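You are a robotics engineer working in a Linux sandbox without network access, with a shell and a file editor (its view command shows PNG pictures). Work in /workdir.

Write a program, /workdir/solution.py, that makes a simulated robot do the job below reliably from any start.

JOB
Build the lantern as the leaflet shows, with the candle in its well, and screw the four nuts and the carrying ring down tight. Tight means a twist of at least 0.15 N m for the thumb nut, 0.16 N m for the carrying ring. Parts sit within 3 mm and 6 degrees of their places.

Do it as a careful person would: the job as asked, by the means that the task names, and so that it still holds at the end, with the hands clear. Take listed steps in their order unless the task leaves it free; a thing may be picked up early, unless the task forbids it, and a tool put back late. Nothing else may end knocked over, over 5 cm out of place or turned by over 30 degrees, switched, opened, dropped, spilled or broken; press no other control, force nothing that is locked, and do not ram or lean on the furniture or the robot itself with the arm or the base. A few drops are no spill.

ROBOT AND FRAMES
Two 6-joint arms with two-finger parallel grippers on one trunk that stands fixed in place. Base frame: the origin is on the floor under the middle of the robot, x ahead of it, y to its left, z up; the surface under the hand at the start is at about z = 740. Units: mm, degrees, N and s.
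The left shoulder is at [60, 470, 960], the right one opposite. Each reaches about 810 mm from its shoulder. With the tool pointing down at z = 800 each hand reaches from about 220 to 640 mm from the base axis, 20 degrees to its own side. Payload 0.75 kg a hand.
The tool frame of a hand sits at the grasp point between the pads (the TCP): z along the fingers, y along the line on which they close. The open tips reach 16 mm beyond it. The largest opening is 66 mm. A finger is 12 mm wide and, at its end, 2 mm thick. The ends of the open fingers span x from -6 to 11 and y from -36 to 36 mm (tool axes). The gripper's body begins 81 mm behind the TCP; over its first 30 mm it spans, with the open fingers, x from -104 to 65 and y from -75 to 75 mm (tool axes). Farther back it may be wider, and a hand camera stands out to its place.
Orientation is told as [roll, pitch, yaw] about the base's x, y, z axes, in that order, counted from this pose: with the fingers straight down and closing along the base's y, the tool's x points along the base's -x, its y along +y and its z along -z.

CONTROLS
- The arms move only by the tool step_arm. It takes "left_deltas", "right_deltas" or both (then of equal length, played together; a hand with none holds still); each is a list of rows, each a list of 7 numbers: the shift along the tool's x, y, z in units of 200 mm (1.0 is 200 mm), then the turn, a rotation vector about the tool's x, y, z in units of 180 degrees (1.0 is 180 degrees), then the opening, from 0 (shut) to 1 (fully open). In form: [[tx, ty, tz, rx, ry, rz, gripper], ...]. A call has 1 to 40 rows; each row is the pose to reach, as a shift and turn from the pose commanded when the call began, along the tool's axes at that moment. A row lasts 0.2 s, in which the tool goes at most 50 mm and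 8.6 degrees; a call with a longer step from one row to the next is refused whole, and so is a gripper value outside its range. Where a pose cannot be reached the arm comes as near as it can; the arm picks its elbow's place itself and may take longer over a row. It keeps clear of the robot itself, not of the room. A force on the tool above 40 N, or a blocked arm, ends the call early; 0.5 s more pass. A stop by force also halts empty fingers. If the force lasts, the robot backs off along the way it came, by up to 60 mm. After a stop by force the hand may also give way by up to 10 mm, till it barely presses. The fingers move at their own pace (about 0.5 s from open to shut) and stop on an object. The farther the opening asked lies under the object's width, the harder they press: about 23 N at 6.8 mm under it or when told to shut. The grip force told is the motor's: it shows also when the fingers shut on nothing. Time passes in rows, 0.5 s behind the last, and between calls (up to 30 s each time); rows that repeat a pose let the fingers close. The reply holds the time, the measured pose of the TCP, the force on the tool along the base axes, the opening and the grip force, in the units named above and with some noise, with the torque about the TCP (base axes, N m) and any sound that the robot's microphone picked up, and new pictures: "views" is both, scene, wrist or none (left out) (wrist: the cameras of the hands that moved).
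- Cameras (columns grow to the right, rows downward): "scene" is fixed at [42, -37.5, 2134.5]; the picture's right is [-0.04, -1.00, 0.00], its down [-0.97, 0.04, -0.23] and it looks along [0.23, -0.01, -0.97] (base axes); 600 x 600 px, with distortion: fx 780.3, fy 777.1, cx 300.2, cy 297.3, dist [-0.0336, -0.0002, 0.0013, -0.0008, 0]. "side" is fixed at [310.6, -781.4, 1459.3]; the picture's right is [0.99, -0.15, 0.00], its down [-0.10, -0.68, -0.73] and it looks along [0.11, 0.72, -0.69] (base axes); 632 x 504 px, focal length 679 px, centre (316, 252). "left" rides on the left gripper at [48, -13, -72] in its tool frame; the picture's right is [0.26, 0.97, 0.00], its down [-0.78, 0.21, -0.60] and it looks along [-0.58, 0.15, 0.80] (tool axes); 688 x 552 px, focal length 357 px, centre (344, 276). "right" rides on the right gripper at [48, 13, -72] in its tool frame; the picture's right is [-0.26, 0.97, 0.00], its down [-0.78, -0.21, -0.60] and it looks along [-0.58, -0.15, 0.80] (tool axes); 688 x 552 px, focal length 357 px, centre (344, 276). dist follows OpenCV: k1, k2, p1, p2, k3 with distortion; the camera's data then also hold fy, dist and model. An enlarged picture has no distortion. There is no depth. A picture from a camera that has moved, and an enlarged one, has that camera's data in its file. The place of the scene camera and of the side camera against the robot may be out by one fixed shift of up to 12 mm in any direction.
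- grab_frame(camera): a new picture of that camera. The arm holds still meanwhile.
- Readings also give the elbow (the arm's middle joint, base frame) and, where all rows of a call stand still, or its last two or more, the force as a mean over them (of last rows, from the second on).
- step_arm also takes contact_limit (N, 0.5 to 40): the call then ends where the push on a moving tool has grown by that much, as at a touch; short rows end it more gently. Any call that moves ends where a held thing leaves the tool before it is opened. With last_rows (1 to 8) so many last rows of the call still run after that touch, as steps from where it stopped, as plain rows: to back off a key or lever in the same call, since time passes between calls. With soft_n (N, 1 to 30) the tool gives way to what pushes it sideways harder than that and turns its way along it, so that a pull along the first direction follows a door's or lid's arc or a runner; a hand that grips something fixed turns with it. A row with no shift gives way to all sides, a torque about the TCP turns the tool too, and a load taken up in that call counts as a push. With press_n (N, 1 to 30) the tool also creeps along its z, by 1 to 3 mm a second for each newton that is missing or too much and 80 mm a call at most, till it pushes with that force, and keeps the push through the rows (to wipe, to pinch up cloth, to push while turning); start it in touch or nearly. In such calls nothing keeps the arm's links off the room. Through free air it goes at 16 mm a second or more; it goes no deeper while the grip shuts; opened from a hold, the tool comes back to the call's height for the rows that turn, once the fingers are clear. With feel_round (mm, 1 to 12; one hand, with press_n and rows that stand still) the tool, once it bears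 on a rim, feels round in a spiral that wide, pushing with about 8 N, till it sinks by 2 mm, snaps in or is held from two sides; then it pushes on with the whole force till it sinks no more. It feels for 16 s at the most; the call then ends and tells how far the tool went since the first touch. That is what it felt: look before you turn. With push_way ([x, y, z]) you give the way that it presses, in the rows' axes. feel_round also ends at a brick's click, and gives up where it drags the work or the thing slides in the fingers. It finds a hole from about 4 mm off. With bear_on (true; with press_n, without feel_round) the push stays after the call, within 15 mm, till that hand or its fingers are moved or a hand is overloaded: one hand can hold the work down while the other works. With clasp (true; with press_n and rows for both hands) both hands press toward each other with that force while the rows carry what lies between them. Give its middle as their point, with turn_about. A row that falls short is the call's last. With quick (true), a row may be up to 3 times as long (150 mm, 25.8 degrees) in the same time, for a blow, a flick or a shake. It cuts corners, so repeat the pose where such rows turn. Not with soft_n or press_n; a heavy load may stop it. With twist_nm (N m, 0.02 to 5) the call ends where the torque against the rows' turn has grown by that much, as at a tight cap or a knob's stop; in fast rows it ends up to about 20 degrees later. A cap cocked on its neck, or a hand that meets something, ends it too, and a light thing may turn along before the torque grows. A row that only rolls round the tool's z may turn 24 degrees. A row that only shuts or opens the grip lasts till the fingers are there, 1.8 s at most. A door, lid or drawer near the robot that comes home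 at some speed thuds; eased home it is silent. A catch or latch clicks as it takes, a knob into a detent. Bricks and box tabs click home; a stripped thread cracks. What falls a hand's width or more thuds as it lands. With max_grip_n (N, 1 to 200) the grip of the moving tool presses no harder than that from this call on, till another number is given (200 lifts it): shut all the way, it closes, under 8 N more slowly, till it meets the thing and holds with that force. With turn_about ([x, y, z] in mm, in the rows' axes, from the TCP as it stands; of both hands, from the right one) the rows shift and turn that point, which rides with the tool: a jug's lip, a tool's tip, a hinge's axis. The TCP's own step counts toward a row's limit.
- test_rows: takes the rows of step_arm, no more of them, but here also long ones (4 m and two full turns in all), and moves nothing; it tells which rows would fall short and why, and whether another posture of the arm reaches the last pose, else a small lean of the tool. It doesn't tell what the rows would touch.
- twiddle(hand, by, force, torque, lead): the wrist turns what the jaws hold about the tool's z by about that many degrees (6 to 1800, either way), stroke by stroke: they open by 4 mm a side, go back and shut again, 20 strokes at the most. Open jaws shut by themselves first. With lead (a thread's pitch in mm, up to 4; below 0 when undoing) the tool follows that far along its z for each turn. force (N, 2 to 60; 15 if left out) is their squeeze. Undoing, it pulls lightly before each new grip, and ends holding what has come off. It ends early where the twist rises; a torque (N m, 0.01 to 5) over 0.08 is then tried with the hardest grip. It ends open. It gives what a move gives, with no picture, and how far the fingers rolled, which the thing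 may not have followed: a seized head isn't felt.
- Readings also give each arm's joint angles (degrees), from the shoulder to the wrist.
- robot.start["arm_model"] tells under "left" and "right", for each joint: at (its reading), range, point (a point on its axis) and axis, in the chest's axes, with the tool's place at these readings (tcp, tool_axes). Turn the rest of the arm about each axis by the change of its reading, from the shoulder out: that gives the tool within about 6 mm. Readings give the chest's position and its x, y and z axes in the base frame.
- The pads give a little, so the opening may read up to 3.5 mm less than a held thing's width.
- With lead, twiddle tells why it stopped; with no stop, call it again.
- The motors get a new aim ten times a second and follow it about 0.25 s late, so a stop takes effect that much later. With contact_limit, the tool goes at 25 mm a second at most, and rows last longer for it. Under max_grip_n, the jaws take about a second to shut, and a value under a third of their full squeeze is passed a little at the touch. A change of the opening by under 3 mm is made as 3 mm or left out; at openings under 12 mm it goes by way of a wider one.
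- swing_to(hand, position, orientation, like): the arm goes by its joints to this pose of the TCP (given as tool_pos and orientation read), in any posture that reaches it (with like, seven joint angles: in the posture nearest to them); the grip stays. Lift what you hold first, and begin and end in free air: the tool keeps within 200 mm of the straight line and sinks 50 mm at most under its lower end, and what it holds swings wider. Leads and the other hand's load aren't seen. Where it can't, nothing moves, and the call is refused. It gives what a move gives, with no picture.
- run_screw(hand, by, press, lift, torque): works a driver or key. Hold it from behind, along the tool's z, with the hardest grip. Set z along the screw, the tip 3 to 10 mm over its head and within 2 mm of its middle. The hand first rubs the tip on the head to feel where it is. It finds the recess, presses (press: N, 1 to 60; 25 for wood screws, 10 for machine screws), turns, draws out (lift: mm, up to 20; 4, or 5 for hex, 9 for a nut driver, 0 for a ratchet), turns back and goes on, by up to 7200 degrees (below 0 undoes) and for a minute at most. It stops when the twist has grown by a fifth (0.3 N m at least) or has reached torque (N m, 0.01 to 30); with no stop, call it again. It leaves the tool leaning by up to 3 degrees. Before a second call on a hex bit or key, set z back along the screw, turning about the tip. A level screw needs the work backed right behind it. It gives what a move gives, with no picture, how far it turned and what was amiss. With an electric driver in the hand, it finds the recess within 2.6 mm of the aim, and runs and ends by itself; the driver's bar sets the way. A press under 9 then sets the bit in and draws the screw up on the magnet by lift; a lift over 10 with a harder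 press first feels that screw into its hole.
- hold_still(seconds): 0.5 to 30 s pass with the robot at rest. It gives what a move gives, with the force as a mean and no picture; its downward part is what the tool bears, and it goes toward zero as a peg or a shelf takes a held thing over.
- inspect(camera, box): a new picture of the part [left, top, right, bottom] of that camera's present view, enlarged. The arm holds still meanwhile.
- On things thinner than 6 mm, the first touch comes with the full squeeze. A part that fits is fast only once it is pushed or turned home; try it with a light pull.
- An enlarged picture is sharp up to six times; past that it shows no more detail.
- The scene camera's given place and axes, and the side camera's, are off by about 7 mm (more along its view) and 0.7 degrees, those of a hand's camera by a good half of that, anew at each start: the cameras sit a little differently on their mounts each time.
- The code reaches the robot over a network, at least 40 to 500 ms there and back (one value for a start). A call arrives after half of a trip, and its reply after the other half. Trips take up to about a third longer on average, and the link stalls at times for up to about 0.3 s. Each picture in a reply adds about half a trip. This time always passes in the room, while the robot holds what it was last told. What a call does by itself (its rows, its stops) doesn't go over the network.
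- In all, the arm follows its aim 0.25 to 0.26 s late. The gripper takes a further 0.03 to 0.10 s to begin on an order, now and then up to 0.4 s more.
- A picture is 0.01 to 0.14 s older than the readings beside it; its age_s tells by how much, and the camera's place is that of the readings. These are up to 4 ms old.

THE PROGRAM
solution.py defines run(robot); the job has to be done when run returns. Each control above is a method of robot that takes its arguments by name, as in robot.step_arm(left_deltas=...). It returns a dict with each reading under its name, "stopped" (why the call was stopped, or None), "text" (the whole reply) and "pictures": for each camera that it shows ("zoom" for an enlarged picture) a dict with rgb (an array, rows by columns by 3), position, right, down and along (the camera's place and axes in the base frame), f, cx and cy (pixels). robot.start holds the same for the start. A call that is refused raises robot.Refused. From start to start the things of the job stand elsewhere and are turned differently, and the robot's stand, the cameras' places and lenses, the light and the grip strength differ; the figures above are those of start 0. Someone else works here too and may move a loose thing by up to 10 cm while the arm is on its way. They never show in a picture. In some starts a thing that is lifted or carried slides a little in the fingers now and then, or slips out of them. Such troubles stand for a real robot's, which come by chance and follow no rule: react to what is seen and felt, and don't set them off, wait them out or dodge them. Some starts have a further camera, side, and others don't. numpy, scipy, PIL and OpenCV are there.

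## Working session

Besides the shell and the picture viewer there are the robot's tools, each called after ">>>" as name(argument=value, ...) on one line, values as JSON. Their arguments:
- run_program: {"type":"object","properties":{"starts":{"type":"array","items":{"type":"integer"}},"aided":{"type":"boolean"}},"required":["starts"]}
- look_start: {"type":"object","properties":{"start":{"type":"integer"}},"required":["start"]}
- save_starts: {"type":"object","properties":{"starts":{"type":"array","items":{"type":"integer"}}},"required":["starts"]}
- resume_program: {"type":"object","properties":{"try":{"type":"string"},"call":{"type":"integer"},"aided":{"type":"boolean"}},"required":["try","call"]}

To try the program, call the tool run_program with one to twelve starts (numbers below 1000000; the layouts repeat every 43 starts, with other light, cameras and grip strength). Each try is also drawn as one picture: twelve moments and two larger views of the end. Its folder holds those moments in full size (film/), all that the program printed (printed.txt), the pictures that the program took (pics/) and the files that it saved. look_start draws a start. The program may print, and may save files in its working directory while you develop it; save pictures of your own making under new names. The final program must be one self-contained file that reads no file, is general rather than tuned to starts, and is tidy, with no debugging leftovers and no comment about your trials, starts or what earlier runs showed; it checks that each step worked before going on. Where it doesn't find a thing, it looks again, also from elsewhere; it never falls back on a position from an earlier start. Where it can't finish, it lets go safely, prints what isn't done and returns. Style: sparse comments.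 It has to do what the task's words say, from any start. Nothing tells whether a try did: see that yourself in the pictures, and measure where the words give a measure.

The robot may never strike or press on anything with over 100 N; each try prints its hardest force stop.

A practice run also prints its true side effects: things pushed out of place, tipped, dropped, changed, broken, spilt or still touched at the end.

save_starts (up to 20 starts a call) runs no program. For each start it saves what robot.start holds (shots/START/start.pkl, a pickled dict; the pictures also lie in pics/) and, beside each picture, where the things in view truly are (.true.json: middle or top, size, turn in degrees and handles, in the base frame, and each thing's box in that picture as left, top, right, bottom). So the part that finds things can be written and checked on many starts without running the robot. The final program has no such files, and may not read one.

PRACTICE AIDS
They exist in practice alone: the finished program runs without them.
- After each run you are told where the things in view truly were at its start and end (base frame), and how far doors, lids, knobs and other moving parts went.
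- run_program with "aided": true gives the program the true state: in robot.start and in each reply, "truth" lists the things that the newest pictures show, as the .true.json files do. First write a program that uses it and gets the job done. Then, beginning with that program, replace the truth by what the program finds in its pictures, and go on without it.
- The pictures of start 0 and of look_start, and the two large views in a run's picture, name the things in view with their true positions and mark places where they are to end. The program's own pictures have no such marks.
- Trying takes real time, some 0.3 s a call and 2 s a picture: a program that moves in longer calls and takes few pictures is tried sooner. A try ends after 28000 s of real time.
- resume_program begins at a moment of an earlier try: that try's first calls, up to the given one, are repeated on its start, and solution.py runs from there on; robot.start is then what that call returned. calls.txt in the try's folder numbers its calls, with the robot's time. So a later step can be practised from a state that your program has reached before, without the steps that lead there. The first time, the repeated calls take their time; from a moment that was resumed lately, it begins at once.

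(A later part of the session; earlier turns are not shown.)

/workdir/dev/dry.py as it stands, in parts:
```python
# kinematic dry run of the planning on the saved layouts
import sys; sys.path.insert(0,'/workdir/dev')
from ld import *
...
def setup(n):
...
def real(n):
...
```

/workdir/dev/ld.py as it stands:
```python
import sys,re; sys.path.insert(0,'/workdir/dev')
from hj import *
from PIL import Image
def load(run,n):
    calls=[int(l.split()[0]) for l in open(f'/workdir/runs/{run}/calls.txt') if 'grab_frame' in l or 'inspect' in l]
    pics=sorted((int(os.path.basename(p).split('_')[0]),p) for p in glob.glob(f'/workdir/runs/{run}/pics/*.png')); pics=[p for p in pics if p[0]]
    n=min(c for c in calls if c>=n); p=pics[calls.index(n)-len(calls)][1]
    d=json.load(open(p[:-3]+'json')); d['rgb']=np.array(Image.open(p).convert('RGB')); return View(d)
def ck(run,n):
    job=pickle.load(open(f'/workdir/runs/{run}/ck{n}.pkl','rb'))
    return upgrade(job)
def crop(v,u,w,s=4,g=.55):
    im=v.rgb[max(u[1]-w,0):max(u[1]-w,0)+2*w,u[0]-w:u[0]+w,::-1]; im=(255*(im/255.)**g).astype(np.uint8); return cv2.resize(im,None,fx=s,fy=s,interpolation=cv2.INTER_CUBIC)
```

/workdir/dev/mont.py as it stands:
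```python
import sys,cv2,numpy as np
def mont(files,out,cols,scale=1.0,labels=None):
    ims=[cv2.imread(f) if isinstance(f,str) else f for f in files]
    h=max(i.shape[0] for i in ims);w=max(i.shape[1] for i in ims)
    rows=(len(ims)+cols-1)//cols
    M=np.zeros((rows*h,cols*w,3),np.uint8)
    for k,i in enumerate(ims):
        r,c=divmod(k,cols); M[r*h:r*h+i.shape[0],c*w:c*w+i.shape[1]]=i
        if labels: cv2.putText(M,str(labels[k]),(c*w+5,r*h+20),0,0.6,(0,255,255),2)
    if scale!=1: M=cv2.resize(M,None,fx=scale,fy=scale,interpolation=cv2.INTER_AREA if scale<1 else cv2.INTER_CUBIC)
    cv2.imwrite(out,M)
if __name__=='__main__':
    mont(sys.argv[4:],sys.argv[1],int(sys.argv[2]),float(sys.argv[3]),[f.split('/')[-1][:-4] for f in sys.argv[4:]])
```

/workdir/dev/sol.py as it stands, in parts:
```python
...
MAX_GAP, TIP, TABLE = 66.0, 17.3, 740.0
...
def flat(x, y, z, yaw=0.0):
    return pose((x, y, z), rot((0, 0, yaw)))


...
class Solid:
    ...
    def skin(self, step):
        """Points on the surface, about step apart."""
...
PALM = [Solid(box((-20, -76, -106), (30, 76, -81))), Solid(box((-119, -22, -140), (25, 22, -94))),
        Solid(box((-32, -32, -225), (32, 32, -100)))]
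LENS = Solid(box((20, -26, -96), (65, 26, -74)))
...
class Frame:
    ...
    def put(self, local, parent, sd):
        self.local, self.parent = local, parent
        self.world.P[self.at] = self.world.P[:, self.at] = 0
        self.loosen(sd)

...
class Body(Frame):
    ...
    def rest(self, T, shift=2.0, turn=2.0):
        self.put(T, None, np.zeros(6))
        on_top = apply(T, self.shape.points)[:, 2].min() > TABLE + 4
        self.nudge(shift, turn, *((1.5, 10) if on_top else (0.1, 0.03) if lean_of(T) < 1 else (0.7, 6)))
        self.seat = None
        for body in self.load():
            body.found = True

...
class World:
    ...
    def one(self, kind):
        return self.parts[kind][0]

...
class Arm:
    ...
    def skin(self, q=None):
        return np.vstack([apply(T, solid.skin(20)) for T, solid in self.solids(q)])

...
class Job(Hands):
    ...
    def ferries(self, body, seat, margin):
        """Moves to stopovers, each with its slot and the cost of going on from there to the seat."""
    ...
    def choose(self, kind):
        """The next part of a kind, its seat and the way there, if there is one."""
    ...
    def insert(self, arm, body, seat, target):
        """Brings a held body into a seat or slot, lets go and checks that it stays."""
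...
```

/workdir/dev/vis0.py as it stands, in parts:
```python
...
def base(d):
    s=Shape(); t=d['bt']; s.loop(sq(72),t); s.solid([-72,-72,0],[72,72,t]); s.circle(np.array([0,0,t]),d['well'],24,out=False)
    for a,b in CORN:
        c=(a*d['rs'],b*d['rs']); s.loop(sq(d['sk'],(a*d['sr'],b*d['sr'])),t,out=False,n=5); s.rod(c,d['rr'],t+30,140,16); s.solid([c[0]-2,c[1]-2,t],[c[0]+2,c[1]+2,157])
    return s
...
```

>>> run_program(starts=[86,92,93,99,103,114,115,116,121,123,133,171])

```text
start 86: the program ran to its end; ended at 2190 s after 1298 calls; force stops 0; side effects: none; picture: runs/046_start86/film.png
truly, at the start (base frame, mm): lantern base middle [433.0, -37.0, 819.0], turned 172.0 degrees; grooved corner post middle [460.0, -180.0, 810.0], turned -90.0 degrees; lantern pane middle [380.0, 150.0, 803.0], turned -90.0 degrees; grooved corner post middle [530.0, -180.0, 810.0], turned 0.0 degrees; lantern pane middle [430.0, 150.0, 803.0], turned -90.0 degrees; grooved corner post middle [460.0, -250.0, 810.0], turned 0.0 degrees; lantern pane middle [480.0, 150.0, 803.0], turned -90.0 degrees; grooved corner post middle [530.0, -250.0, 810.0], turned 90.0 degrees; lantern pane middle [530.0, 150.0, 803.0], turned -90.0 degrees; flameless pillar candle middle [271.0, 254.0, 778.0], turned -132.0 degrees; lantern roof middle [497.0, -363.0, 774.0], turned 167.0 degrees; copper cowl middle [418.0, 289.0, 748.0], turned 6.0 degrees; thumb nut middle [316.0, -59.0, 746.0], turned 127.0 degrees; thumb nut middle [268.0, -346.0, 746.0], turned -88.0 degrees; thumb nut middle [237.0, 107.0, 746.0], turned 133.0 degrees; thumb nut middle [270.0, -98.0, 746.0], turned 33.0 degrees
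truly, at the end (base frame, mm): lantern base middle [292.0, -26.0, 819.0], turned 179.0 degrees; grooved corner post middle [243.0, 25.0, 819.0], turned -92.0 degrees; lantern pane middle [241.0, -25.0, 821.0], turned -92.0 degrees; grooved corner post middle [240.0, -75.0, 819.0], turned -1.0 degrees; lantern pane middle [290.0, -77.0, 821.0], turned 179.0 degrees; grooved corner post middle [340.0, -77.0, 819.0], turned 90.0 degrees; lantern pane middle [293.0, 23.0, 821.0], turned 179.0 degrees; grooved corner post middle [343.0, 23.0, 819.0], turned 179.0 degrees; lantern pane middle [342.0, -27.0, 821.0], turned -92.0 degrees; flameless pillar candle middle [291.0, -26.0, 797.0], turned -148.0 degrees; lantern roof middle [291.0, -25.0, 913.0], turned 179.0 degrees; copper cowl middle [290.0, -25.0, 931.0], turned -41.0 degrees; thumb nut middle [240.0, -75.0, 893.0], turned 115.0 degrees; thumb nut middle [340.0, -77.0, 893.0], turned -31.0 degrees; thumb nut middle [343.0, 23.0, 893.0], turned 112.0 degrees; thumb nut middle [243.0, 25.0, 893.0], turned -178.0 degrees
the nut is not where it was
the arm was stopped on its way
the arm was stopped on its way
The lantern is built.

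start 92: the program ran to its end; ended at 2178 s after 1278 calls; force stops 0; side effects: none; picture: runs/046_start92/film.png
truly, at the start (base frame, mm): lantern base middle [492.0, 23.0, 819.0], turned -141.0 degrees; grooved corner post middle [510.0, -130.0, 810.0], turned -90.0 degrees; lantern pane middle [430.0, 200.0, 803.0], turned -90.0 degrees; grooved corner post middle [580.0, -130.0, 810.0], turned 0.0 degrees; lantern pane middle [480.0, 200.0, 803.0], turned -90.0 degrees; grooved corner post middle [510.0, -200.0, 810.0], turned 0.0 degrees; lantern pane middle [530.0, 200.0, 803.0], turned -90.0 degrees; grooved corner post middle [580.0, -200.0, 810.0], turned 90.0 degrees; lantern pane middle [580.0, 200.0, 803.0], turned -90.0 degrees; flameless pillar candle middle [310.0, 91.0, 778.0], turned -104.0 degrees; lantern roof middle [400.0, -300.0, 774.0], turned -88.0 degrees; copper cowl middle [312.0, 367.0, 748.0], turned 111.0 degrees; thumb nut middle [272.0, -221.0, 746.0], turned -161.0 degrees; thumb nut middle [648.0, -85.0, 746.0], turned -101.0 degrees; thumb nut middle [276.0, -77.0, 746.0], turned -11.0 degrees; thumb nut middle [335.0, -111.0, 746.0], turned 172.0 degrees
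truly, at the end (base frame, mm): lantern base middle [327.0, 25.0, 819.0], turned 179.0 degrees; grooved corner post middle [278.0, 76.0, 819.0], turned -91.0 degrees; lantern pane middle [277.0, 26.0, 821.0], turned -91.0 degrees; grooved corner post middle [276.0, -24.0, 819.0], turned -1.0 degrees; lantern pane middle [326.0, -25.0, 821.0], turned 179.0 degrees; grooved corner post middle [378.0, 74.0, 819.0], turned 179.0 degrees; lantern pane middle [328.0, 75.0, 821.0], turned 179.0 degrees; grooved corner post middle [376.0, -26.0, 819.0], turned 89.0 degrees; lantern pane middle [377.0, 24.0, 821.0], turned -91.0 degrees; flameless pillar candle middle [326.0, 26.0, 797.0], turned -121.0 degrees; lantern roof middle [327.0, 26.0, 913.0], turned -1.0 degrees; copper cowl middle [328.0, 25.0, 931.0], turned 64.0 degrees; thumb nut middle [276.0, -24.0, 893.0], turned -163.0 degrees; thumb nut middle [378.0, 74.0, 893.0], turned 3.0 degrees; thumb nut middle [376.0, -26.0, 893.0], turned -43.0 degrees; thumb nut middle [278.0, 76.0, 893.0], turned 170.0 degrees
The lantern is built.

start 93: the program ran to its end; ended at 702 s after 635 calls; force stops 0; side effects: none; picture: runs/046_start93/film.png
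truly, at the start (base frame, mm): lantern base middle [471.0, 101.0, 819.0], turned 14.0 degrees; grooved corner post middle [560.0, -80.0, 810.0], turned -90.0 degrees; lantern pane middle [480.0, 250.0, 803.0], turned -90.0 degrees; grooved corner post middle [630.0, -80.0, 810.0], turned 0.0 degrees; lantern pane middle [530.0, 250.0, 803.0], turned -90.0 degrees; grooved corner post middle [560.0, -150.0, 810.0], turned 0.0 degrees; lantern pane middle [580.0, 250.0, 803.0], turned -90.0 degrees; grooved corner post middle [630.0, -150.0, 810.0], turned 90.0 degrees; lantern pane middle [630.0, 250.0, 803.0], turned -90.0 degrees; flameless pillar candle middle [647.0, 124.0, 778.0], turned -161.0 degrees; lantern roof middle [672.0, -277.0, 774.0], turned -91.0 degrees; copper cowl middle [389.0, 287.0, 748.0], turned 2.0 degrees; thumb nut middle [399.0, -177.0, 746.0], turned -128.0 degrees; thumb nut middle [601.0, 51.0, 746.0], turned 150.0 degrees; thumb nut middle [571.0, -240.0, 746.0], turned -95.0 degrees; thumb nut middle [446.0, -236.0, 746.0], turned 88.0 degrees
truly, at the end (base frame, mm): lantern base middle [370.0, 97.0, 819.0], turned 5.0 degrees; grooved corner post middle [315.0, 143.0, 819.0], turned -84.0 degrees; lantern pane middle [320.0, 93.0, 821.0], turned -85.0 degrees; grooved corner post middle [424.0, 52.0, 819.0], turned 95.0 degrees; lantern pane middle [463.0, 236.0, 761.0], turned -87.0 degrees; grooved corner post middle [325.0, 43.0, 819.0], turned 5.0 degrees; lantern pane middle [419.0, 102.0, 821.0], turned -85.0 degrees; grooved corner post middle [415.0, 152.0, 819.0], turned -175.0 degrees; lantern pane middle [365.0, 147.0, 821.0], turned -175.0 degrees; flameless pillar candle middle [370.0, 98.0, 797.0], turned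 95.0 degrees; lantern roof middle [672.0, -277.0, 774.0], turned -91.0 degrees; copper cowl middle [389.0, 287.0, 748.0], turned 2.0 degrees; thumb nut middle [399.0, -177.0, 746.0], turned -128.0 degrees; thumb nut middle [601.0, 51.0, 746.0], turned 150.0 degrees; thumb nut middle [571.0, -240.0, 746.0], turned -95.0 degrees; thumb nut middle [446.0, -236.0, 746.0], turned 88.0 degrees
the arm was stopped on its way
the pane cannot be brought to its place
the pane cannot be brought to its place
the pane cannot be brought to its place
the pane cannot be brought to its place
the pane cannot be brought to its place
the pane cannot be brought to its place
the pane cannot be brought to its place
the pane cannot be brought to its place
the pane cannot be brought to its place
the pane cannot be brought to its place
the pane cannot be brought to its place
the pane cannot be brought to its place
the pane cannot be brought to its place
the pane cannot be brought to its place
the pane cannot be brought to its place
the pane cannot be brought to its place
the pane cannot be brought to its place
the pane cannot be brought to its place
the pane cannot be brought to its place
the pane cannot be brought to its place
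Not done: a pane is not in its place; a roof is not in its place; a cowl is not in its place; a nut is not in its place; a nut is not in its place; a nut is not in its place; a nut is not in its place; a ring is not in its place

start 99: the program ran to its end; ended at 2378 s after 1410 calls; force stops 0; side effects: none; picture: runs/046_start99/film.png
truly, at the start (base frame, mm): lantern base middle [491.0, -41.0, 819.0], turned -7.0 degrees; grooved corner post middle [460.0, -230.0, 810.0], turned -90.0 degrees; lantern pane middle [380.0, 100.0, 803.0], turned -90.0 degrees; grooved corner post middle [530.0, -230.0, 810.0], turned 0.0 degrees; lantern pane middle [430.0, 100.0, 803.0], turned -90.0 degrees; grooved corner post middle [460.0, -300.0, 810.0], turned 0.0 degrees; lantern pane middle [480.0, 100.0, 803.0], turned -90.0 degrees; grooved corner post middle [530.0, -300.0, 810.0], turned 90.0 degrees; lantern pane middle [530.0, 100.0, 803.0], turned -90.0 degrees; flameless pillar candle middle [285.0, 260.0, 778.0], turned -50.0 degrees; lantern roof middle [435.0, -428.0, 774.0], turned -88.0 degrees; copper cowl middle [344.0, -52.0, 748.0], turned 150.0 degrees; thumb nut middle [643.0, -344.0, 746.0], turned 82.0 degrees; thumb nut middle [502.0, -154.0, 746.0], turned 141.0 degrees; thumb nut middle [586.0, -211.0, 746.0], turned -178.0 degrees; thumb nut middle [233.0, -344.0, 746.0], turned -122.0 degrees
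truly, at the end (base frame, mm): lantern base middle [287.0, -89.0, 819.0], turned -11.0 degrees; grooved corner post middle [248.0, -30.0, 819.0], turned -101.0 degrees; lantern pane middle [276.0, -139.0, 821.0], turned -11.0 degrees; grooved corner post middle [228.0, -129.0, 819.0], turned -12.0 degrees; lantern pane middle [297.0, -40.0, 821.0], turned 169.0 degrees; grooved corner post middle [326.0, -148.0, 819.0], turned 79.0 degrees; lantern pane middle [238.0, -79.0, 821.0], turned -102.0 degrees; grooved corner post middle [346.0, -50.0, 819.0], turned 168.0 degrees; lantern pane middle [336.0, -99.0, 821.0], turned -101.0 degrees; flameless pillar candle middle [287.0, -90.0, 797.0], turned -94.0 degrees; lantern roof middle [287.0, -90.0, 913.0], turned -12.0 degrees; copper cowl middle [286.0, -90.0, 931.0], turned 136.0 degrees; thumb nut middle [326.0, -148.0, 893.0], turned 84.0 degrees; thumb nut middle [346.0, -50.0, 893.0], turned 150.0 degrees; thumb nut middle [248.0, -30.0, 893.0], turned 149.0 degrees; thumb nut middle [228.0, -128.0, 893.0], turned -89.0 degrees
the arm was stopped on its way
The lantern is built.

start 103: the program ran to its end; ended at 2175 s after 1380 calls; force stops 0; side effects: none; picture: runs/046_start103/film.png
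truly, at the start (base frame, mm): lantern base middle [451.0, -12.0, 819.0], turned 31.0 degrees; grooved corner post middle [510.0, -180.0, 810.0], turned -90.0 degrees; lantern pane middle [430.0, 150.0, 803.0], turned -90.0 degrees; grooved corner post middle [580.0, -180.0, 810.0], turned 0.0 degrees; lantern pane middle [480.0, 150.0, 803.0], turned -90.0 degrees; grooved corner post middle [510.0, -250.0, 810.0], turned 0.0 degrees; lantern pane middle [530.0, 150.0, 803.0], turned -90.0 degrees; grooved corner post middle [580.0, -250.0, 810.0], turned 90.0 degrees; lantern pane middle [580.0, 150.0, 803.0], turned -90.0 degrees; flameless pillar candle middle [287.0, 222.0, 778.0], turned 64.0 degrees; lantern roof middle [566.0, -368.0, 774.0], turned 154.0 degrees; copper cowl middle [547.0, 333.0, 748.0], turned 58.0 degrees; thumb nut middle [296.0, -45.0, 746.0], turned -41.0 degrees; thumb nut middle [281.0, -369.0, 746.0], turned 147.0 degrees; thumb nut middle [583.0, -2.0, 746.0], turned -40.0 degrees; thumb nut middle [367.0, -187.0, 746.0], turned -174.0 degrees
truly, at the end (base frame, mm): lantern base middle [324.0, -25.0, 819.0], turned -3.0 degrees; grooved corner post middle [276.0, 27.0, 819.0], turned -92.0 degrees; lantern pane middle [274.0, -24.0, 821.0], turned -93.0 degrees; grooved corner post middle [272.0, -73.0, 819.0], turned -3.0 degrees; lantern pane middle [327.0, 24.0, 821.0], turned 177.0 degrees; grooved corner post middle [371.0, -78.0, 819.0], turned 87.0 degrees; lantern pane middle [374.0, -29.0, 821.0], turned -93.0 degrees; grooved corner post middle [376.0, 22.0, 819.0], turned 177.0 degrees; lantern pane middle [322.0, -76.0, 821.0], turned -3.0 degrees; flameless pillar candle middle [325.0, -24.0, 797.0], turned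 48.0 degrees; lantern roof middle [324.0, -25.0, 913.0], turned 177.0 degrees; copper cowl middle [325.0, -26.0, 931.0], turned 3.0 degrees; thumb nut middle [372.0, -78.0, 893.0], turned -63.0 degrees; thumb nut middle [272.0, -73.0, 893.0], turned -179.0 degrees; thumb nut middle [376.0, 22.0, 893.0], turned -34.0 degrees; thumb nut middle [276.0, 27.0, 893.0], turned -176.0 degrees
The lantern is built.

start 114: the program ran to its end; ended at 2051 s after 1368 calls; force stops 0; side effects: none; picture: runs/046_start114/film.png
truly, at the start (base frame, mm): lantern base middle [432.0, -126.0, 819.0], turned 112.0 degrees; grooved corner post middle [560.0, -280.0, 810.0], turned -90.0 degrees; lantern pane middle [480.0, 50.0, 803.0], turned -90.0 degrees; grooved corner post middle [630.0, -280.0, 810.0], turned 0.0 degrees; lantern pane middle [530.0, 50.0, 803.0], turned -90.0 degrees; grooved corner post middle [560.0, -350.0, 810.0], turned 0.0 degrees; lantern pane middle [580.0, 50.0, 803.0], turned -90.0 degrees; grooved corner post middle [630.0, -350.0, 810.0], turned 90.0 degrees; lantern pane middle [630.0, 50.0, 803.0], turned -90.0 degrees; flameless pillar candle middle [342.0, 102.0, 778.0], turned 6.0 degrees; lantern roof middle [615.0, -472.0, 774.0], turned -5.0 degrees; copper cowl middle [461.0, 261.0, 748.0], turned 69.0 degrees; thumb nut middle [376.0, -282.0, 746.0], turned -86.0 degrees; thumb nut middle [660.0, -123.0, 746.0], turned 91.0 degrees; thumb nut middle [333.0, -272.0, 746.0], turned 5.0 degrees; thumb nut middle [680.0, -169.0, 746.0], turned -146.0 degrees
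truly, at the end (base frame, mm): lantern base middle [386.0, -127.0, 819.0], turned 85.0 degrees; grooved corner post middle [340.0, -73.0, 819.0], turned -93.0 degrees; lantern pane middle [381.0, -177.0, 821.0], turned -5.0 degrees; grooved corner post middle [332.0, -173.0, 819.0], turned -3.0 degrees; lantern pane middle [336.0, -124.0, 821.0], turned -95.0 degrees; grooved corner post middle [432.0, -181.0, 819.0], turned 85.0 degrees; lantern pane middle [436.0, -132.0, 821.0], turned -95.0 degrees; grooved corner post middle [440.0, -82.0, 819.0], turned 175.0 degrees; lantern pane middle [389.0, -77.0, 821.0], turned 175.0 degrees; flameless pillar candle middle [385.0, -128.0, 797.0], turned 45.0 degrees; lantern roof middle [387.0, -127.0, 913.0], turned -5.0 degrees; copper cowl middle [386.0, -126.0, 931.0], turned 130.0 degrees; thumb nut middle [332.0, -173.0, 893.0], turned -30.0 degrees; thumb nut middle [440.0, -82.0, 893.0], turned 139.0 degrees; thumb nut middle [432.0, -181.0, 893.0], turned -20.0 degrees; thumb nut middle [340.0, -73.0, 893.0], turned -166.0 degrees
the ring has moved
The lantern is built.

start 115: the program ran to its end; ended at 1067 s after 486 calls; force stops 0; side effects: none; picture: runs/046_start115/film.png
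truly, at the start (base frame, mm): lantern base middle [457.0, -74.0, 819.0], turned -4.0 degrees; grooved corner post middle [510.0, -230.0, 810.0], turned -90.0 degrees; lantern pane middle [430.0, 100.0, 803.0], turned -90.0 degrees; grooved corner post middle [580.0, -230.0, 810.0], turned 0.0 degrees; lantern pane middle [480.0, 100.0, 803.0], turned -90.0 degrees; grooved corner post middle [510.0, -300.0, 810.0], turned 0.0 degrees; lantern pane middle [530.0, 100.0, 803.0], turned -90.0 degrees; grooved corner post middle [580.0, -300.0, 810.0], turned 90.0 degrees; lantern pane middle [580.0, 100.0, 803.0], turned -90.0 degrees; flameless pillar candle middle [383.0, 306.0, 778.0], turned -162.0 degrees; lantern roof middle [521.0, -454.0, 774.0], turned -153.0 degrees; copper cowl middle [568.0, 227.0, 748.0], turned 166.0 degrees; thumb nut middle [345.0, -45.0, 746.0], turned 140.0 degrees; thumb nut middle [330.0, -255.0, 746.0], turned 82.0 degrees; thumb nut middle [410.0, -253.0, 746.0], turned -75.0 degrees; thumb nut middle [314.0, -159.0, 746.0], turned -19.0 degrees
truly, at the end (base frame, mm): lantern base middle [322.0, -84.0, 819.0], turned -4.0 degrees; grooved corner post middle [275.0, -31.0, 819.0], turned -93.0 degrees; lantern pane middle [430.0, 100.0, 803.0], turned -90.0 degrees; grooved corner post middle [368.0, -138.0, 819.0], turned 86.0 degrees; lantern pane middle [480.0, 100.0, 803.0], turned -90.0 degrees; grooved corner post middle [269.0, -131.0, 819.0], turned -3.0 degrees; lantern pane middle [530.0, 100.0, 803.0], turned -90.0 degrees; grooved corner post middle [375.0, -38.0, 819.0], turned 176.0 degrees; lantern pane middle [580.0, 100.0, 803.0], turned -90.0 degrees; flameless pillar candle middle [436.0, 285.0, 778.0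], turned -161.0 degrees; lantern roof middle [521.0, -454.0, 774.0], turned -153.0 degrees; copper cowl middle [568.0, 227.0, 748.0], turned 166.0 degrees; thumb nut middle [280.0, -255.0, 746.0], turned 141.0 degrees; thumb nut middle [330.0, -255.0, 746.0], turned 82.0 degrees; thumb nut middle [410.0, -253.0, 746.0], turned -75.0 degrees; thumb nut middle [389.0, -313.0, 746.0], turned -50.0 degrees
the candle cannot be brought to its place
the candle cannot be brought to its place
the candle cannot be brought to its place
the candle cannot be brought to its place
the candle cannot be brought to its place
the candle cannot be brought to its place
the candle cannot be brought to its place
the candle cannot be brought to its place
the candle cannot be brought to its place
the candle cannot be brought to its place
the candle cannot be brought to its place
the candle cannot be brought to its place
the candle cannot be brought to its place
the candle cannot be brought to its place
the candle cannot be brought to its place
the candle cannot be brought to its place
the candle cannot be brought to its place
the candle cannot be brought to its place
the candle cannot be brought to its place
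the candle cannot be brought to its place
the candle cannot be brought to its place
Not done: a candle is not in its place; a pane is not in its place; a pane is not in its place; a pane is not in its place; a pane is not in its place; a roof is not in its place; a cowl is not in its place; a nut is not in its place; a nut is not in its place; a nut is not in its place; a nut is not in its place; a ring is not in its place

start 116: the program ran to its end; ended at 2322 s after 1450 calls; force stops 1, the hardest at 40 N; side effects: none; picture: runs/046_start116/film.png
truly, at the start (base frame, mm): lantern base middle [384.0, -32.0, 819.0], turned -78.0 degrees; grooved corner post middle [460.0, -180.0, 810.0], turned -90.0 degrees; lantern pane middle [380.0, 150.0, 803.0], turned -90.0 degrees; grooved corner post middle [530.0, -180.0, 810.0], turned 0.0 degrees; lantern pane middle [430.0, 150.0, 803.0], turned -90.0 degrees; grooved corner post middle [460.0, -250.0, 810.0], turned 0.0 degrees; lantern pane middle [480.0, 150.0, 803.0], turned -90.0 degrees; grooved corner post middle [530.0, -250.0, 810.0], turned 90.0 degrees; lantern pane middle [530.0, 150.0, 803.0], turned -90.0 degrees; flameless pillar candle middle [590.0, 17.0, 778.0], turned -101.0 degrees; lantern roof middle [397.0, -372.0, 774.0], turned 14.0 degrees; copper cowl middle [456.0, 272.0, 748.0], turned 3.0 degrees; thumb nut middle [292.0, 177.0, 746.0], turned 119.0 degrees; thumb nut middle [326.0, -222.0, 746.0], turned -88.0 degrees; thumb nut middle [533.0, -20.0, 746.0], turned -110.0 degrees; thumb nut middle [508.0, -322.0, 746.0], turned 173.0 degrees
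truly, at the end (base frame, mm): lantern base middle [305.0, -37.0, 819.0], turned -117.0 degrees; grooved corner post middle [283.0, 30.0, 819.0], turned -117.0 degrees; lantern pane middle [328.0, 7.0, 821.0], turned -27.0 degrees; grooved corner post middle [238.0, -59.0, 819.0], turned -27.0 degrees; lantern pane middle [282.0, -82.0, 821.0], turned 153.0 degrees; grooved corner post middle [326.0, -105.0, 819.0], turned 62.0 degrees; lantern pane middle [260.0, -15.0, 821.0], turned -117.0 degrees; grooved corner post middle [372.0, -16.0, 819.0], turned 153.0 degrees; lantern pane middle [349.0, -61.0, 821.0], turned -118.0 degrees; flameless pillar candle middle [304.0, -38.0, 797.0], turned -9.0 degrees; lantern roof middle [305.0, -37.0, 913.0], turned 153.0 degrees; copper cowl middle [306.0, -36.0, 931.0], turned -30.0 degrees; thumb nut middle [283.0, 30.0, 893.0], turned 83.0 degrees; thumb nut middle [326.0, -105.0, 893.0], turned -110.0 degrees; thumb nut middle [372.0, -16.0, 893.0], turned -124.0 degrees; thumb nut middle [237.0, -59.0, 893.0], turned -159.0 degrees
the roof did not go in
The lantern is built.

start 121: the program ran to its end; ended at 2472 s after 1292 calls; force stops 0; side effects: none; picture: runs/046_start121/film.png
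truly, at the start (base frame, mm): lantern base middle [487.0, 12.0, 819.0], turned -109.0 degrees; grooved corner post middle [510.0, -130.0, 810.0], turned -90.0 degrees; lantern pane middle [430.0, 200.0, 803.0], turned -90.0 degrees; grooved corner post middle [580.0, -130.0, 810.0], turned 0.0 degrees; lantern pane middle [480.0, 200.0, 803.0], turned -90.0 degrees; grooved corner post middle [510.0, -200.0, 810.0], turned 0.0 degrees; lantern pane middle [530.0, 200.0, 803.0], turned -90.0 degrees; grooved corner post middle [580.0, -200.0, 810.0], turned 90.0 degrees; lantern pane middle [580.0, 200.0, 803.0], turned -90.0 degrees; flameless pillar candle middle [300.0, 78.0, 778.0], turned 128.0 degrees; lantern roof middle [587.0, -324.0, 774.0], turned 123.0 degrees; copper cowl middle [397.0, 317.0, 748.0], turned -119.0 degrees; thumb nut middle [311.0, -255.0, 746.0], turned -144.0 degrees; thumb nut middle [351.0, -124.0, 746.0], turned 1.0 degrees; thumb nut middle [348.0, 148.0, 746.0], turned -120.0 degrees; thumb nut middle [273.0, -10.0, 746.0], turned -19.0 degrees
truly, at the end (base frame, mm): lantern base middle [329.0, 28.0, 819.0], turned -91.0 degrees; grooved corner post middle [280.0, 79.0, 819.0], turned -92.0 degrees; lantern pane middle [279.0, 29.0, 821.0], turned -92.0 degrees; grooved corner post middle [278.0, -21.0, 819.0], turned -1.0 degrees; lantern pane middle [329.0, -22.0, 821.0], turned 178.0 degrees; grooved corner post middle [381.0, 77.0, 819.0], turned 179.0 degrees; lantern pane middle [331.0, 77.0, 821.0], turned 179.0 degrees; grooved corner post middle [378.0, -24.0, 819.0], turned 89.0 degrees; lantern pane middle [379.0, 26.0, 821.0], turned -91.0 degrees; flameless pillar candle middle [328.0, 27.0, 797.0], turned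 112.0 degrees; lantern roof middle [329.0, 28.0, 913.0], turned 178.0 degrees; copper cowl middle [329.0, 28.0, 931.0], turned -153.0 degrees; thumb nut middle [378.0, -23.0, 893.0], turned -159.0 degrees; thumb nut middle [280.0, 79.0, 893.0], turned 13.0 degrees; thumb nut middle [380.0, 77.0, 893.0], turned -150.0 degrees; thumb nut middle [278.0, -21.0, 893.0], turned -28.0 degrees
the ring has moved
The lantern is built.

start 123: the program ran to its end; ended at 1049 s after 554 calls; force stops 0; side effects: none; picture: runs/046_start123/film.png
truly, at the start (base frame, mm): lantern base middle [512.0, -22.0, 819.0], turned 74.0 degrees; grooved corner post middle [460.0, -180.0, 810.0], turned -90.0 degrees; lantern pane middle [380.0, 150.0, 803.0], turned -90.0 degrees; grooved corner post middle [530.0, -180.0, 810.0], turned 0.0 degrees; lantern pane middle [430.0, 150.0, 803.0], turned -90.0 degrees; grooved corner post middle [460.0, -250.0, 810.0], turned 0.0 degrees; lantern pane middle [480.0, 150.0, 803.0], turned -90.0 degrees; grooved corner post middle [530.0, -250.0, 810.0], turned 90.0 degrees; lantern pane middle [530.0, 150.0, 803.0], turned -90.0 degrees; flameless pillar candle middle [249.0, -8.0, 778.0], turned 146.0 degrees; lantern roof middle [426.0, -373.0, 774.0], turned -96.0 degrees; copper cowl middle [382.0, 303.0, 748.0], turned -98.0 degrees; thumb nut middle [358.0, -43.0, 746.0], turned -54.0 degrees; thumb nut middle [659.0, -314.0, 746.0], turned -177.0 degrees; thumb nut middle [390.0, 43.0, 746.0], turned -21.0 degrees; thumb nut middle [312.0, -338.0, 746.0], turned 22.0 degrees
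truly, at the end (base frame, mm): lantern base middle [293.0, -18.0, 819.0], turned 92.0 degrees; grooved corner post middle [241.0, 30.0, 819.0], turned -88.0 degrees; lantern pane middle [243.0, -20.0, 821.0], turned -88.0 degrees; grooved corner post middle [244.0, -70.0, 819.0], turned 2.0 degrees; lantern pane middle [294.0, -68.0, 821.0], turned -178.0 degrees; grooved corner post middle [345.0, -66.0, 819.0], turned 92.0 degrees; lantern pane middle [291.0, 32.0, 821.0], turned -178.0 degrees; grooved corner post middle [341.0, 34.0, 819.0], turned -177.0 degrees; lantern pane middle [343.0, -16.0, 821.0], turned -88.0 degrees; flameless pillar candle middle [292.0, -19.0, 797.0], turned 134.0 degrees; lantern roof middle [293.0, -18.0, 913.0], turned -88.0 degrees; copper cowl middle [394.0, 302.0, 748.0], turned -118.0 degrees; thumb nut middle [276.0, -316.0, 746.0], turned -83.0 degrees; thumb nut middle [659.0, -314.0, 746.0], turned -177.0 degrees; thumb nut middle [276.0, 210.0, 746.0], turned -22.0 degrees; thumb nut middle [312.0, -338.0, 746.0], turned 22.0 degrees
the arm was stopped on its way
the cowl cannot be brought to its place
the cowl is not where it was
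the cowl cannot be brought to its place
the cowl cannot be brought to its place
the cowl cannot be brought to its place
the cowl cannot be brought to its place
the cowl cannot be brought to its place
the cowl is not where it was
the cowl cannot be brought to its place
the cowl cannot be brought to its place
the cowl cannot be brought to its place
the cowl cannot be brought to its place
the cowl cannot be brought to its place
the cowl cannot be brought to its place
the cowl cannot be brought to its place
the cowl cannot be brought to its place
the cowl cannot be brought to its place
the cowl is not where it was
the cowl cannot be brought to its place
the cowl cannot be brought to its place
Not done: a cowl is not in its place; a nut is not in its place; a nut is not in its place; a nut is not in its place; a nut is not in its place; a ring is not in its place

start 133: the program ran to its end; ended at 3339 s after 1963 calls; force stops 0; side effects: none; picture: runs/046_start133/film.png
truly, at the start (base frame, mm): lantern base middle [471.0, 46.0, 819.0], turned -103.0 degrees; grooved corner post middle [510.0, -130.0, 810.0], turned -90.0 degrees; lantern pane middle [430.0, 200.0, 803.0], turned -90.0 degrees; grooved corner post middle [580.0, -130.0, 810.0], turned 0.0 degrees; lantern pane middle [480.0, 200.0, 803.0], turned -90.0 degrees; grooved corner post middle [510.0, -200.0, 810.0], turned 0.0 degrees; lantern pane middle [530.0, 200.0, 803.0], turned -90.0 degrees; grooved corner post middle [580.0, -200.0, 810.0], turned 90.0 degrees; lantern pane middle [580.0, 200.0, 803.0], turned -90.0 degrees; flameless pillar candle middle [325.0, 113.0, 778.0], turned -75.0 degrees; lantern roof middle [546.0, -322.0, 774.0], turned 169.0 degrees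; copper cowl middle [501.0, 366.0, 748.0], turned 105.0 degrees; thumb nut middle [357.0, -293.0, 746.0], turned -114.0 degrees; thumb nut middle [357.0, -91.0, 746.0], turned 64.0 degrees; thumb nut middle [588.0, -12.0, 746.0], turned -159.0 degrees; thumb nut middle [292.0, -141.0, 746.0], turned 89.0 degrees
truly, at the end (base frame, mm): lantern base middle [334.0, -18.0, 819.0], turned -89.0 degrees; grooved corner post middle [284.0, 31.0, 819.0], turned -89.0 degrees; lantern pane middle [336.0, -68.0, 821.0], turned -179.0 degrees; grooved corner post middle [285.0, -69.0, 819.0], turned 0.0 degrees; lantern pane middle [285.0, -18.0, 821.0], turned -89.0 degrees; grooved corner post middle [384.0, 32.0, 819.0], turned -179.0 degrees; lantern pane middle [334.0, 32.0, 821.0], turned -179.0 degrees; grooved corner post middle [385.0, -68.0, 819.0], turned 91.0 degrees; lantern pane middle [385.0, -18.0, 821.0], turned -89.0 degrees; flameless pillar candle middle [336.0, -19.0, 797.0], turned -74.0 degrees; lantern roof middle [334.0, -18.0, 913.0], turned 180.0 degrees; copper cowl middle [335.0, -17.0, 931.0], turned 60.0 degrees; thumb nut middle [285.0, -69.0, 893.0], turned -111.0 degrees; thumb nut middle [284.0, 31.0, 893.0], turned 49.0 degrees; thumb nut middle [384.0, 32.0, 893.0], turned -114.0 degrees; thumb nut middle [385.0, -68.0, 893.0], turned 97.0 degrees
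the ring has moved
the nut is not where it was
The lantern is built.

start 171: the program ran to its end; ended at 1808 s after 1111 calls; force stops 0; side effects: none; picture: runs/046_start171/film.png
truly, at the start (base frame, mm): lantern base middle [390.0, 2.0, 819.0], turned -94.0 degrees; grooved corner post middle [460.0, -130.0, 810.0], turned -90.0 degrees; lantern pane middle [380.0, 200.0, 803.0], turned -90.0 degrees; grooved corner post middle [530.0, -130.0, 810.0], turned 0.0 degrees; lantern pane middle [430.0, 200.0, 803.0], turned -90.0 degrees; grooved corner post middle [460.0, -200.0, 810.0], turned 0.0 degrees; lantern pane middle [480.0, 200.0, 803.0], turned -90.0 degrees; grooved corner post middle [530.0, -200.0, 810.0], turned 90.0 degrees; lantern pane middle [530.0, 200.0, 803.0], turned -90.0 degrees; flameless pillar candle middle [433.0, 414.0, 778.0], turned 160.0 degrees; lantern roof middle [435.0, -328.0, 774.0], turned -88.0 degrees; copper cowl middle [275.0, 171.0, 748.0], turned -63.0 degrees; thumb nut middle [340.0, 120.0, 746.0], turned -11.0 degrees; thumb nut middle [286.0, -335.0, 746.0], turned -134.0 degrees; thumb nut middle [542.0, 80.0, 746.0], turned 152.0 degrees; thumb nut middle [229.0, -253.0, 746.0], turned 105.0 degrees
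truly, at the end (base frame, mm): lantern base middle [294.0, -17.0, 819.0], turned -90.0 degrees; grooved corner post middle [245.0, 34.0, 819.0], turned -89.0 degrees; lantern pane middle [244.0, -16.0, 821.0], turned -91.0 degrees; grooved corner post middle [344.0, -67.0, 819.0], turned 89.0 degrees; lantern pane middle [344.0, -17.0, 821.0], turned -90.0 degrees; grooved corner post middle [244.0, -66.0, 819.0], turned 0.0 degrees; lantern pane middle [294.0, -66.0, 821.0], turned 180.0 degrees; grooved corner post middle [345.0, 33.0, 819.0], turned 179.0 degrees; lantern pane middle [295.0, 33.0, 821.0], turned 179.0 degrees; lantern roof middle [295.0, -16.0, 913.0], turned -90.0 degrees; copper cowl middle [295.0, -16.0, 931.0], turned -88.0 degrees; thumb nut middle [245.0, 33.0, 893.0], turned -45.0 degrees; thumb nut middle [244.0, -67.0, 893.0], turned -121.0 degrees; thumb nut middle [345.0, 33.0, 893.0], turned 122.0 degrees; thumb nut middle [344.0, -67.0, 893.0], turned 104.0 degrees; carrying ring middle [295.0, -16.0, 962.0], turned -120.0 degrees
the roof is not where it was
The lantern is built.
```

```bash
cd /workdir; md5sum solution.py
```

```text
8df6cbc5e696aa82ed166a90b00b233e  solution.py
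```

```bash
cd /workdir; md5sum solution.py
python3 - <<'EOF'
import glob,os,sys
sys.path.insert(0,'/workdir/dev')
from mont import mont
out=[]
for s in (93,115,123):
    fs=sorted(glob.glob(f'/workdir/runs/046_start{s}/pics/*.png'),key=lambda f:int(os.path.basename(f).split('_')[0]))
    hand=[f for f in fs if 'left' in f or 'right' in f]
    out+=[[f for f in fs if 'scene' in f][-1],[f for f in fs if 'zoom' in f][-1],hand[-2],hand[-1]]
mont(out,'/workdir/view/a.png',4,0.55,[f.split('/')[3][4:]+' '+os.path.basename(f)[:-4] for f in out])
EOF
cat > /tmp/t4.py <<'EOF'
import sys; sys.path.insert(0,'/workdir/dev')
from dry import *
import sol
job=real(29) or setup(29); w=job.world
job.base.rest(flat(322,-84,TABLE,-4)); job.home=job.base.T
for b,s in zip(w.parts['post'],job.seats['post']): b.put(s.local,s.parent,np.ones(6)); b.seat=s
for b,p in zip(w.parts['nut'],((280,-255),(330,-255),(410,-253),(389,-313))): b.rest(flat(*p,TABLE))
c=w.one('candle'); job.search=lambda *a:None
print('ring',w.one('ring').p,'leaflet',w.one('leaflet').p)
for name,P in (('dense',sol.PALM_SKIN),('sparse',np.vstack([s.skin(14) for s in PALM+[LENS]]))):
    sol.PALM_SKIN=P
    for p in ((436,285),(383,306)):
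        c.rest(flat(*p,TABLE)); m=job.choose('candle')[2]
        print(name,p,m and (m.arm.hand,round(m.cost,1)),[(o[0].arm.hand,round(o[0].cost),round(o[2])) for o in job.ferries(c,None,4)])
EOF
OMP_NUM_THREADS=1 python3 /tmp/t4.py
```

```text
8df6cbc5e696aa82ed166a90b00b233e  solution.py
ring [ 395.16 -427.5   753.55] leaflet [703.93 -61.13 740.  ]
dense (436, 285) None [('left', 1, 60), ('left', 1, 60), ('left', 1, 60), ('left', 1, 60), ('left', 1, 60), ('left', 1, 60), ('left', 1, 60), ('left', 1, 60), ('left', 1, 60), ('left', 1, 60), ('left', 1, 60), ('left', 1, 60), ('left', 1, 60), ('left', 1, 60)]
dense (383, 306) None [('left', 1, 60), ('left', 1, 60), ('left', 1, 60), ('left', 1, 60), ('left', 1, 60), ('left', 1, 60), ('left', 1, 60), ('left', 1, 60), ('left', 1, 60), ('left', 1, 60), ('left', 1, 60), ('left', 1, 60), ('left', 1, 60), ('left', 1, 60)]
sparse (436, 285) None [('left', 1, 60), ('left', 1, 60), ('left', 1, 60), ('left', 1, 60), ('left', 1, 60), ('left', 1, 60), ('left', 1, 60), ('left', 1, 60), ('left', 1, 60), ('left', 1, 60), ('left', 1, 60), ('left', 1, 60), ('left', 1, 60), ('left', 1, 60)]
sparse (383, 306) None [('left', 1, 60), ('left', 1, 60), ('left', 1, 60), ('left', 1, 60), ('left', 1, 60), ('left', 1, 60), ('left', 1, 60), ('left', 1, 60), ('left', 1, 60), ('left', 1, 60), ('left', 1, 60), ('left', 1, 60), ('left', 1, 60), ('left', 1, 60)]
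```

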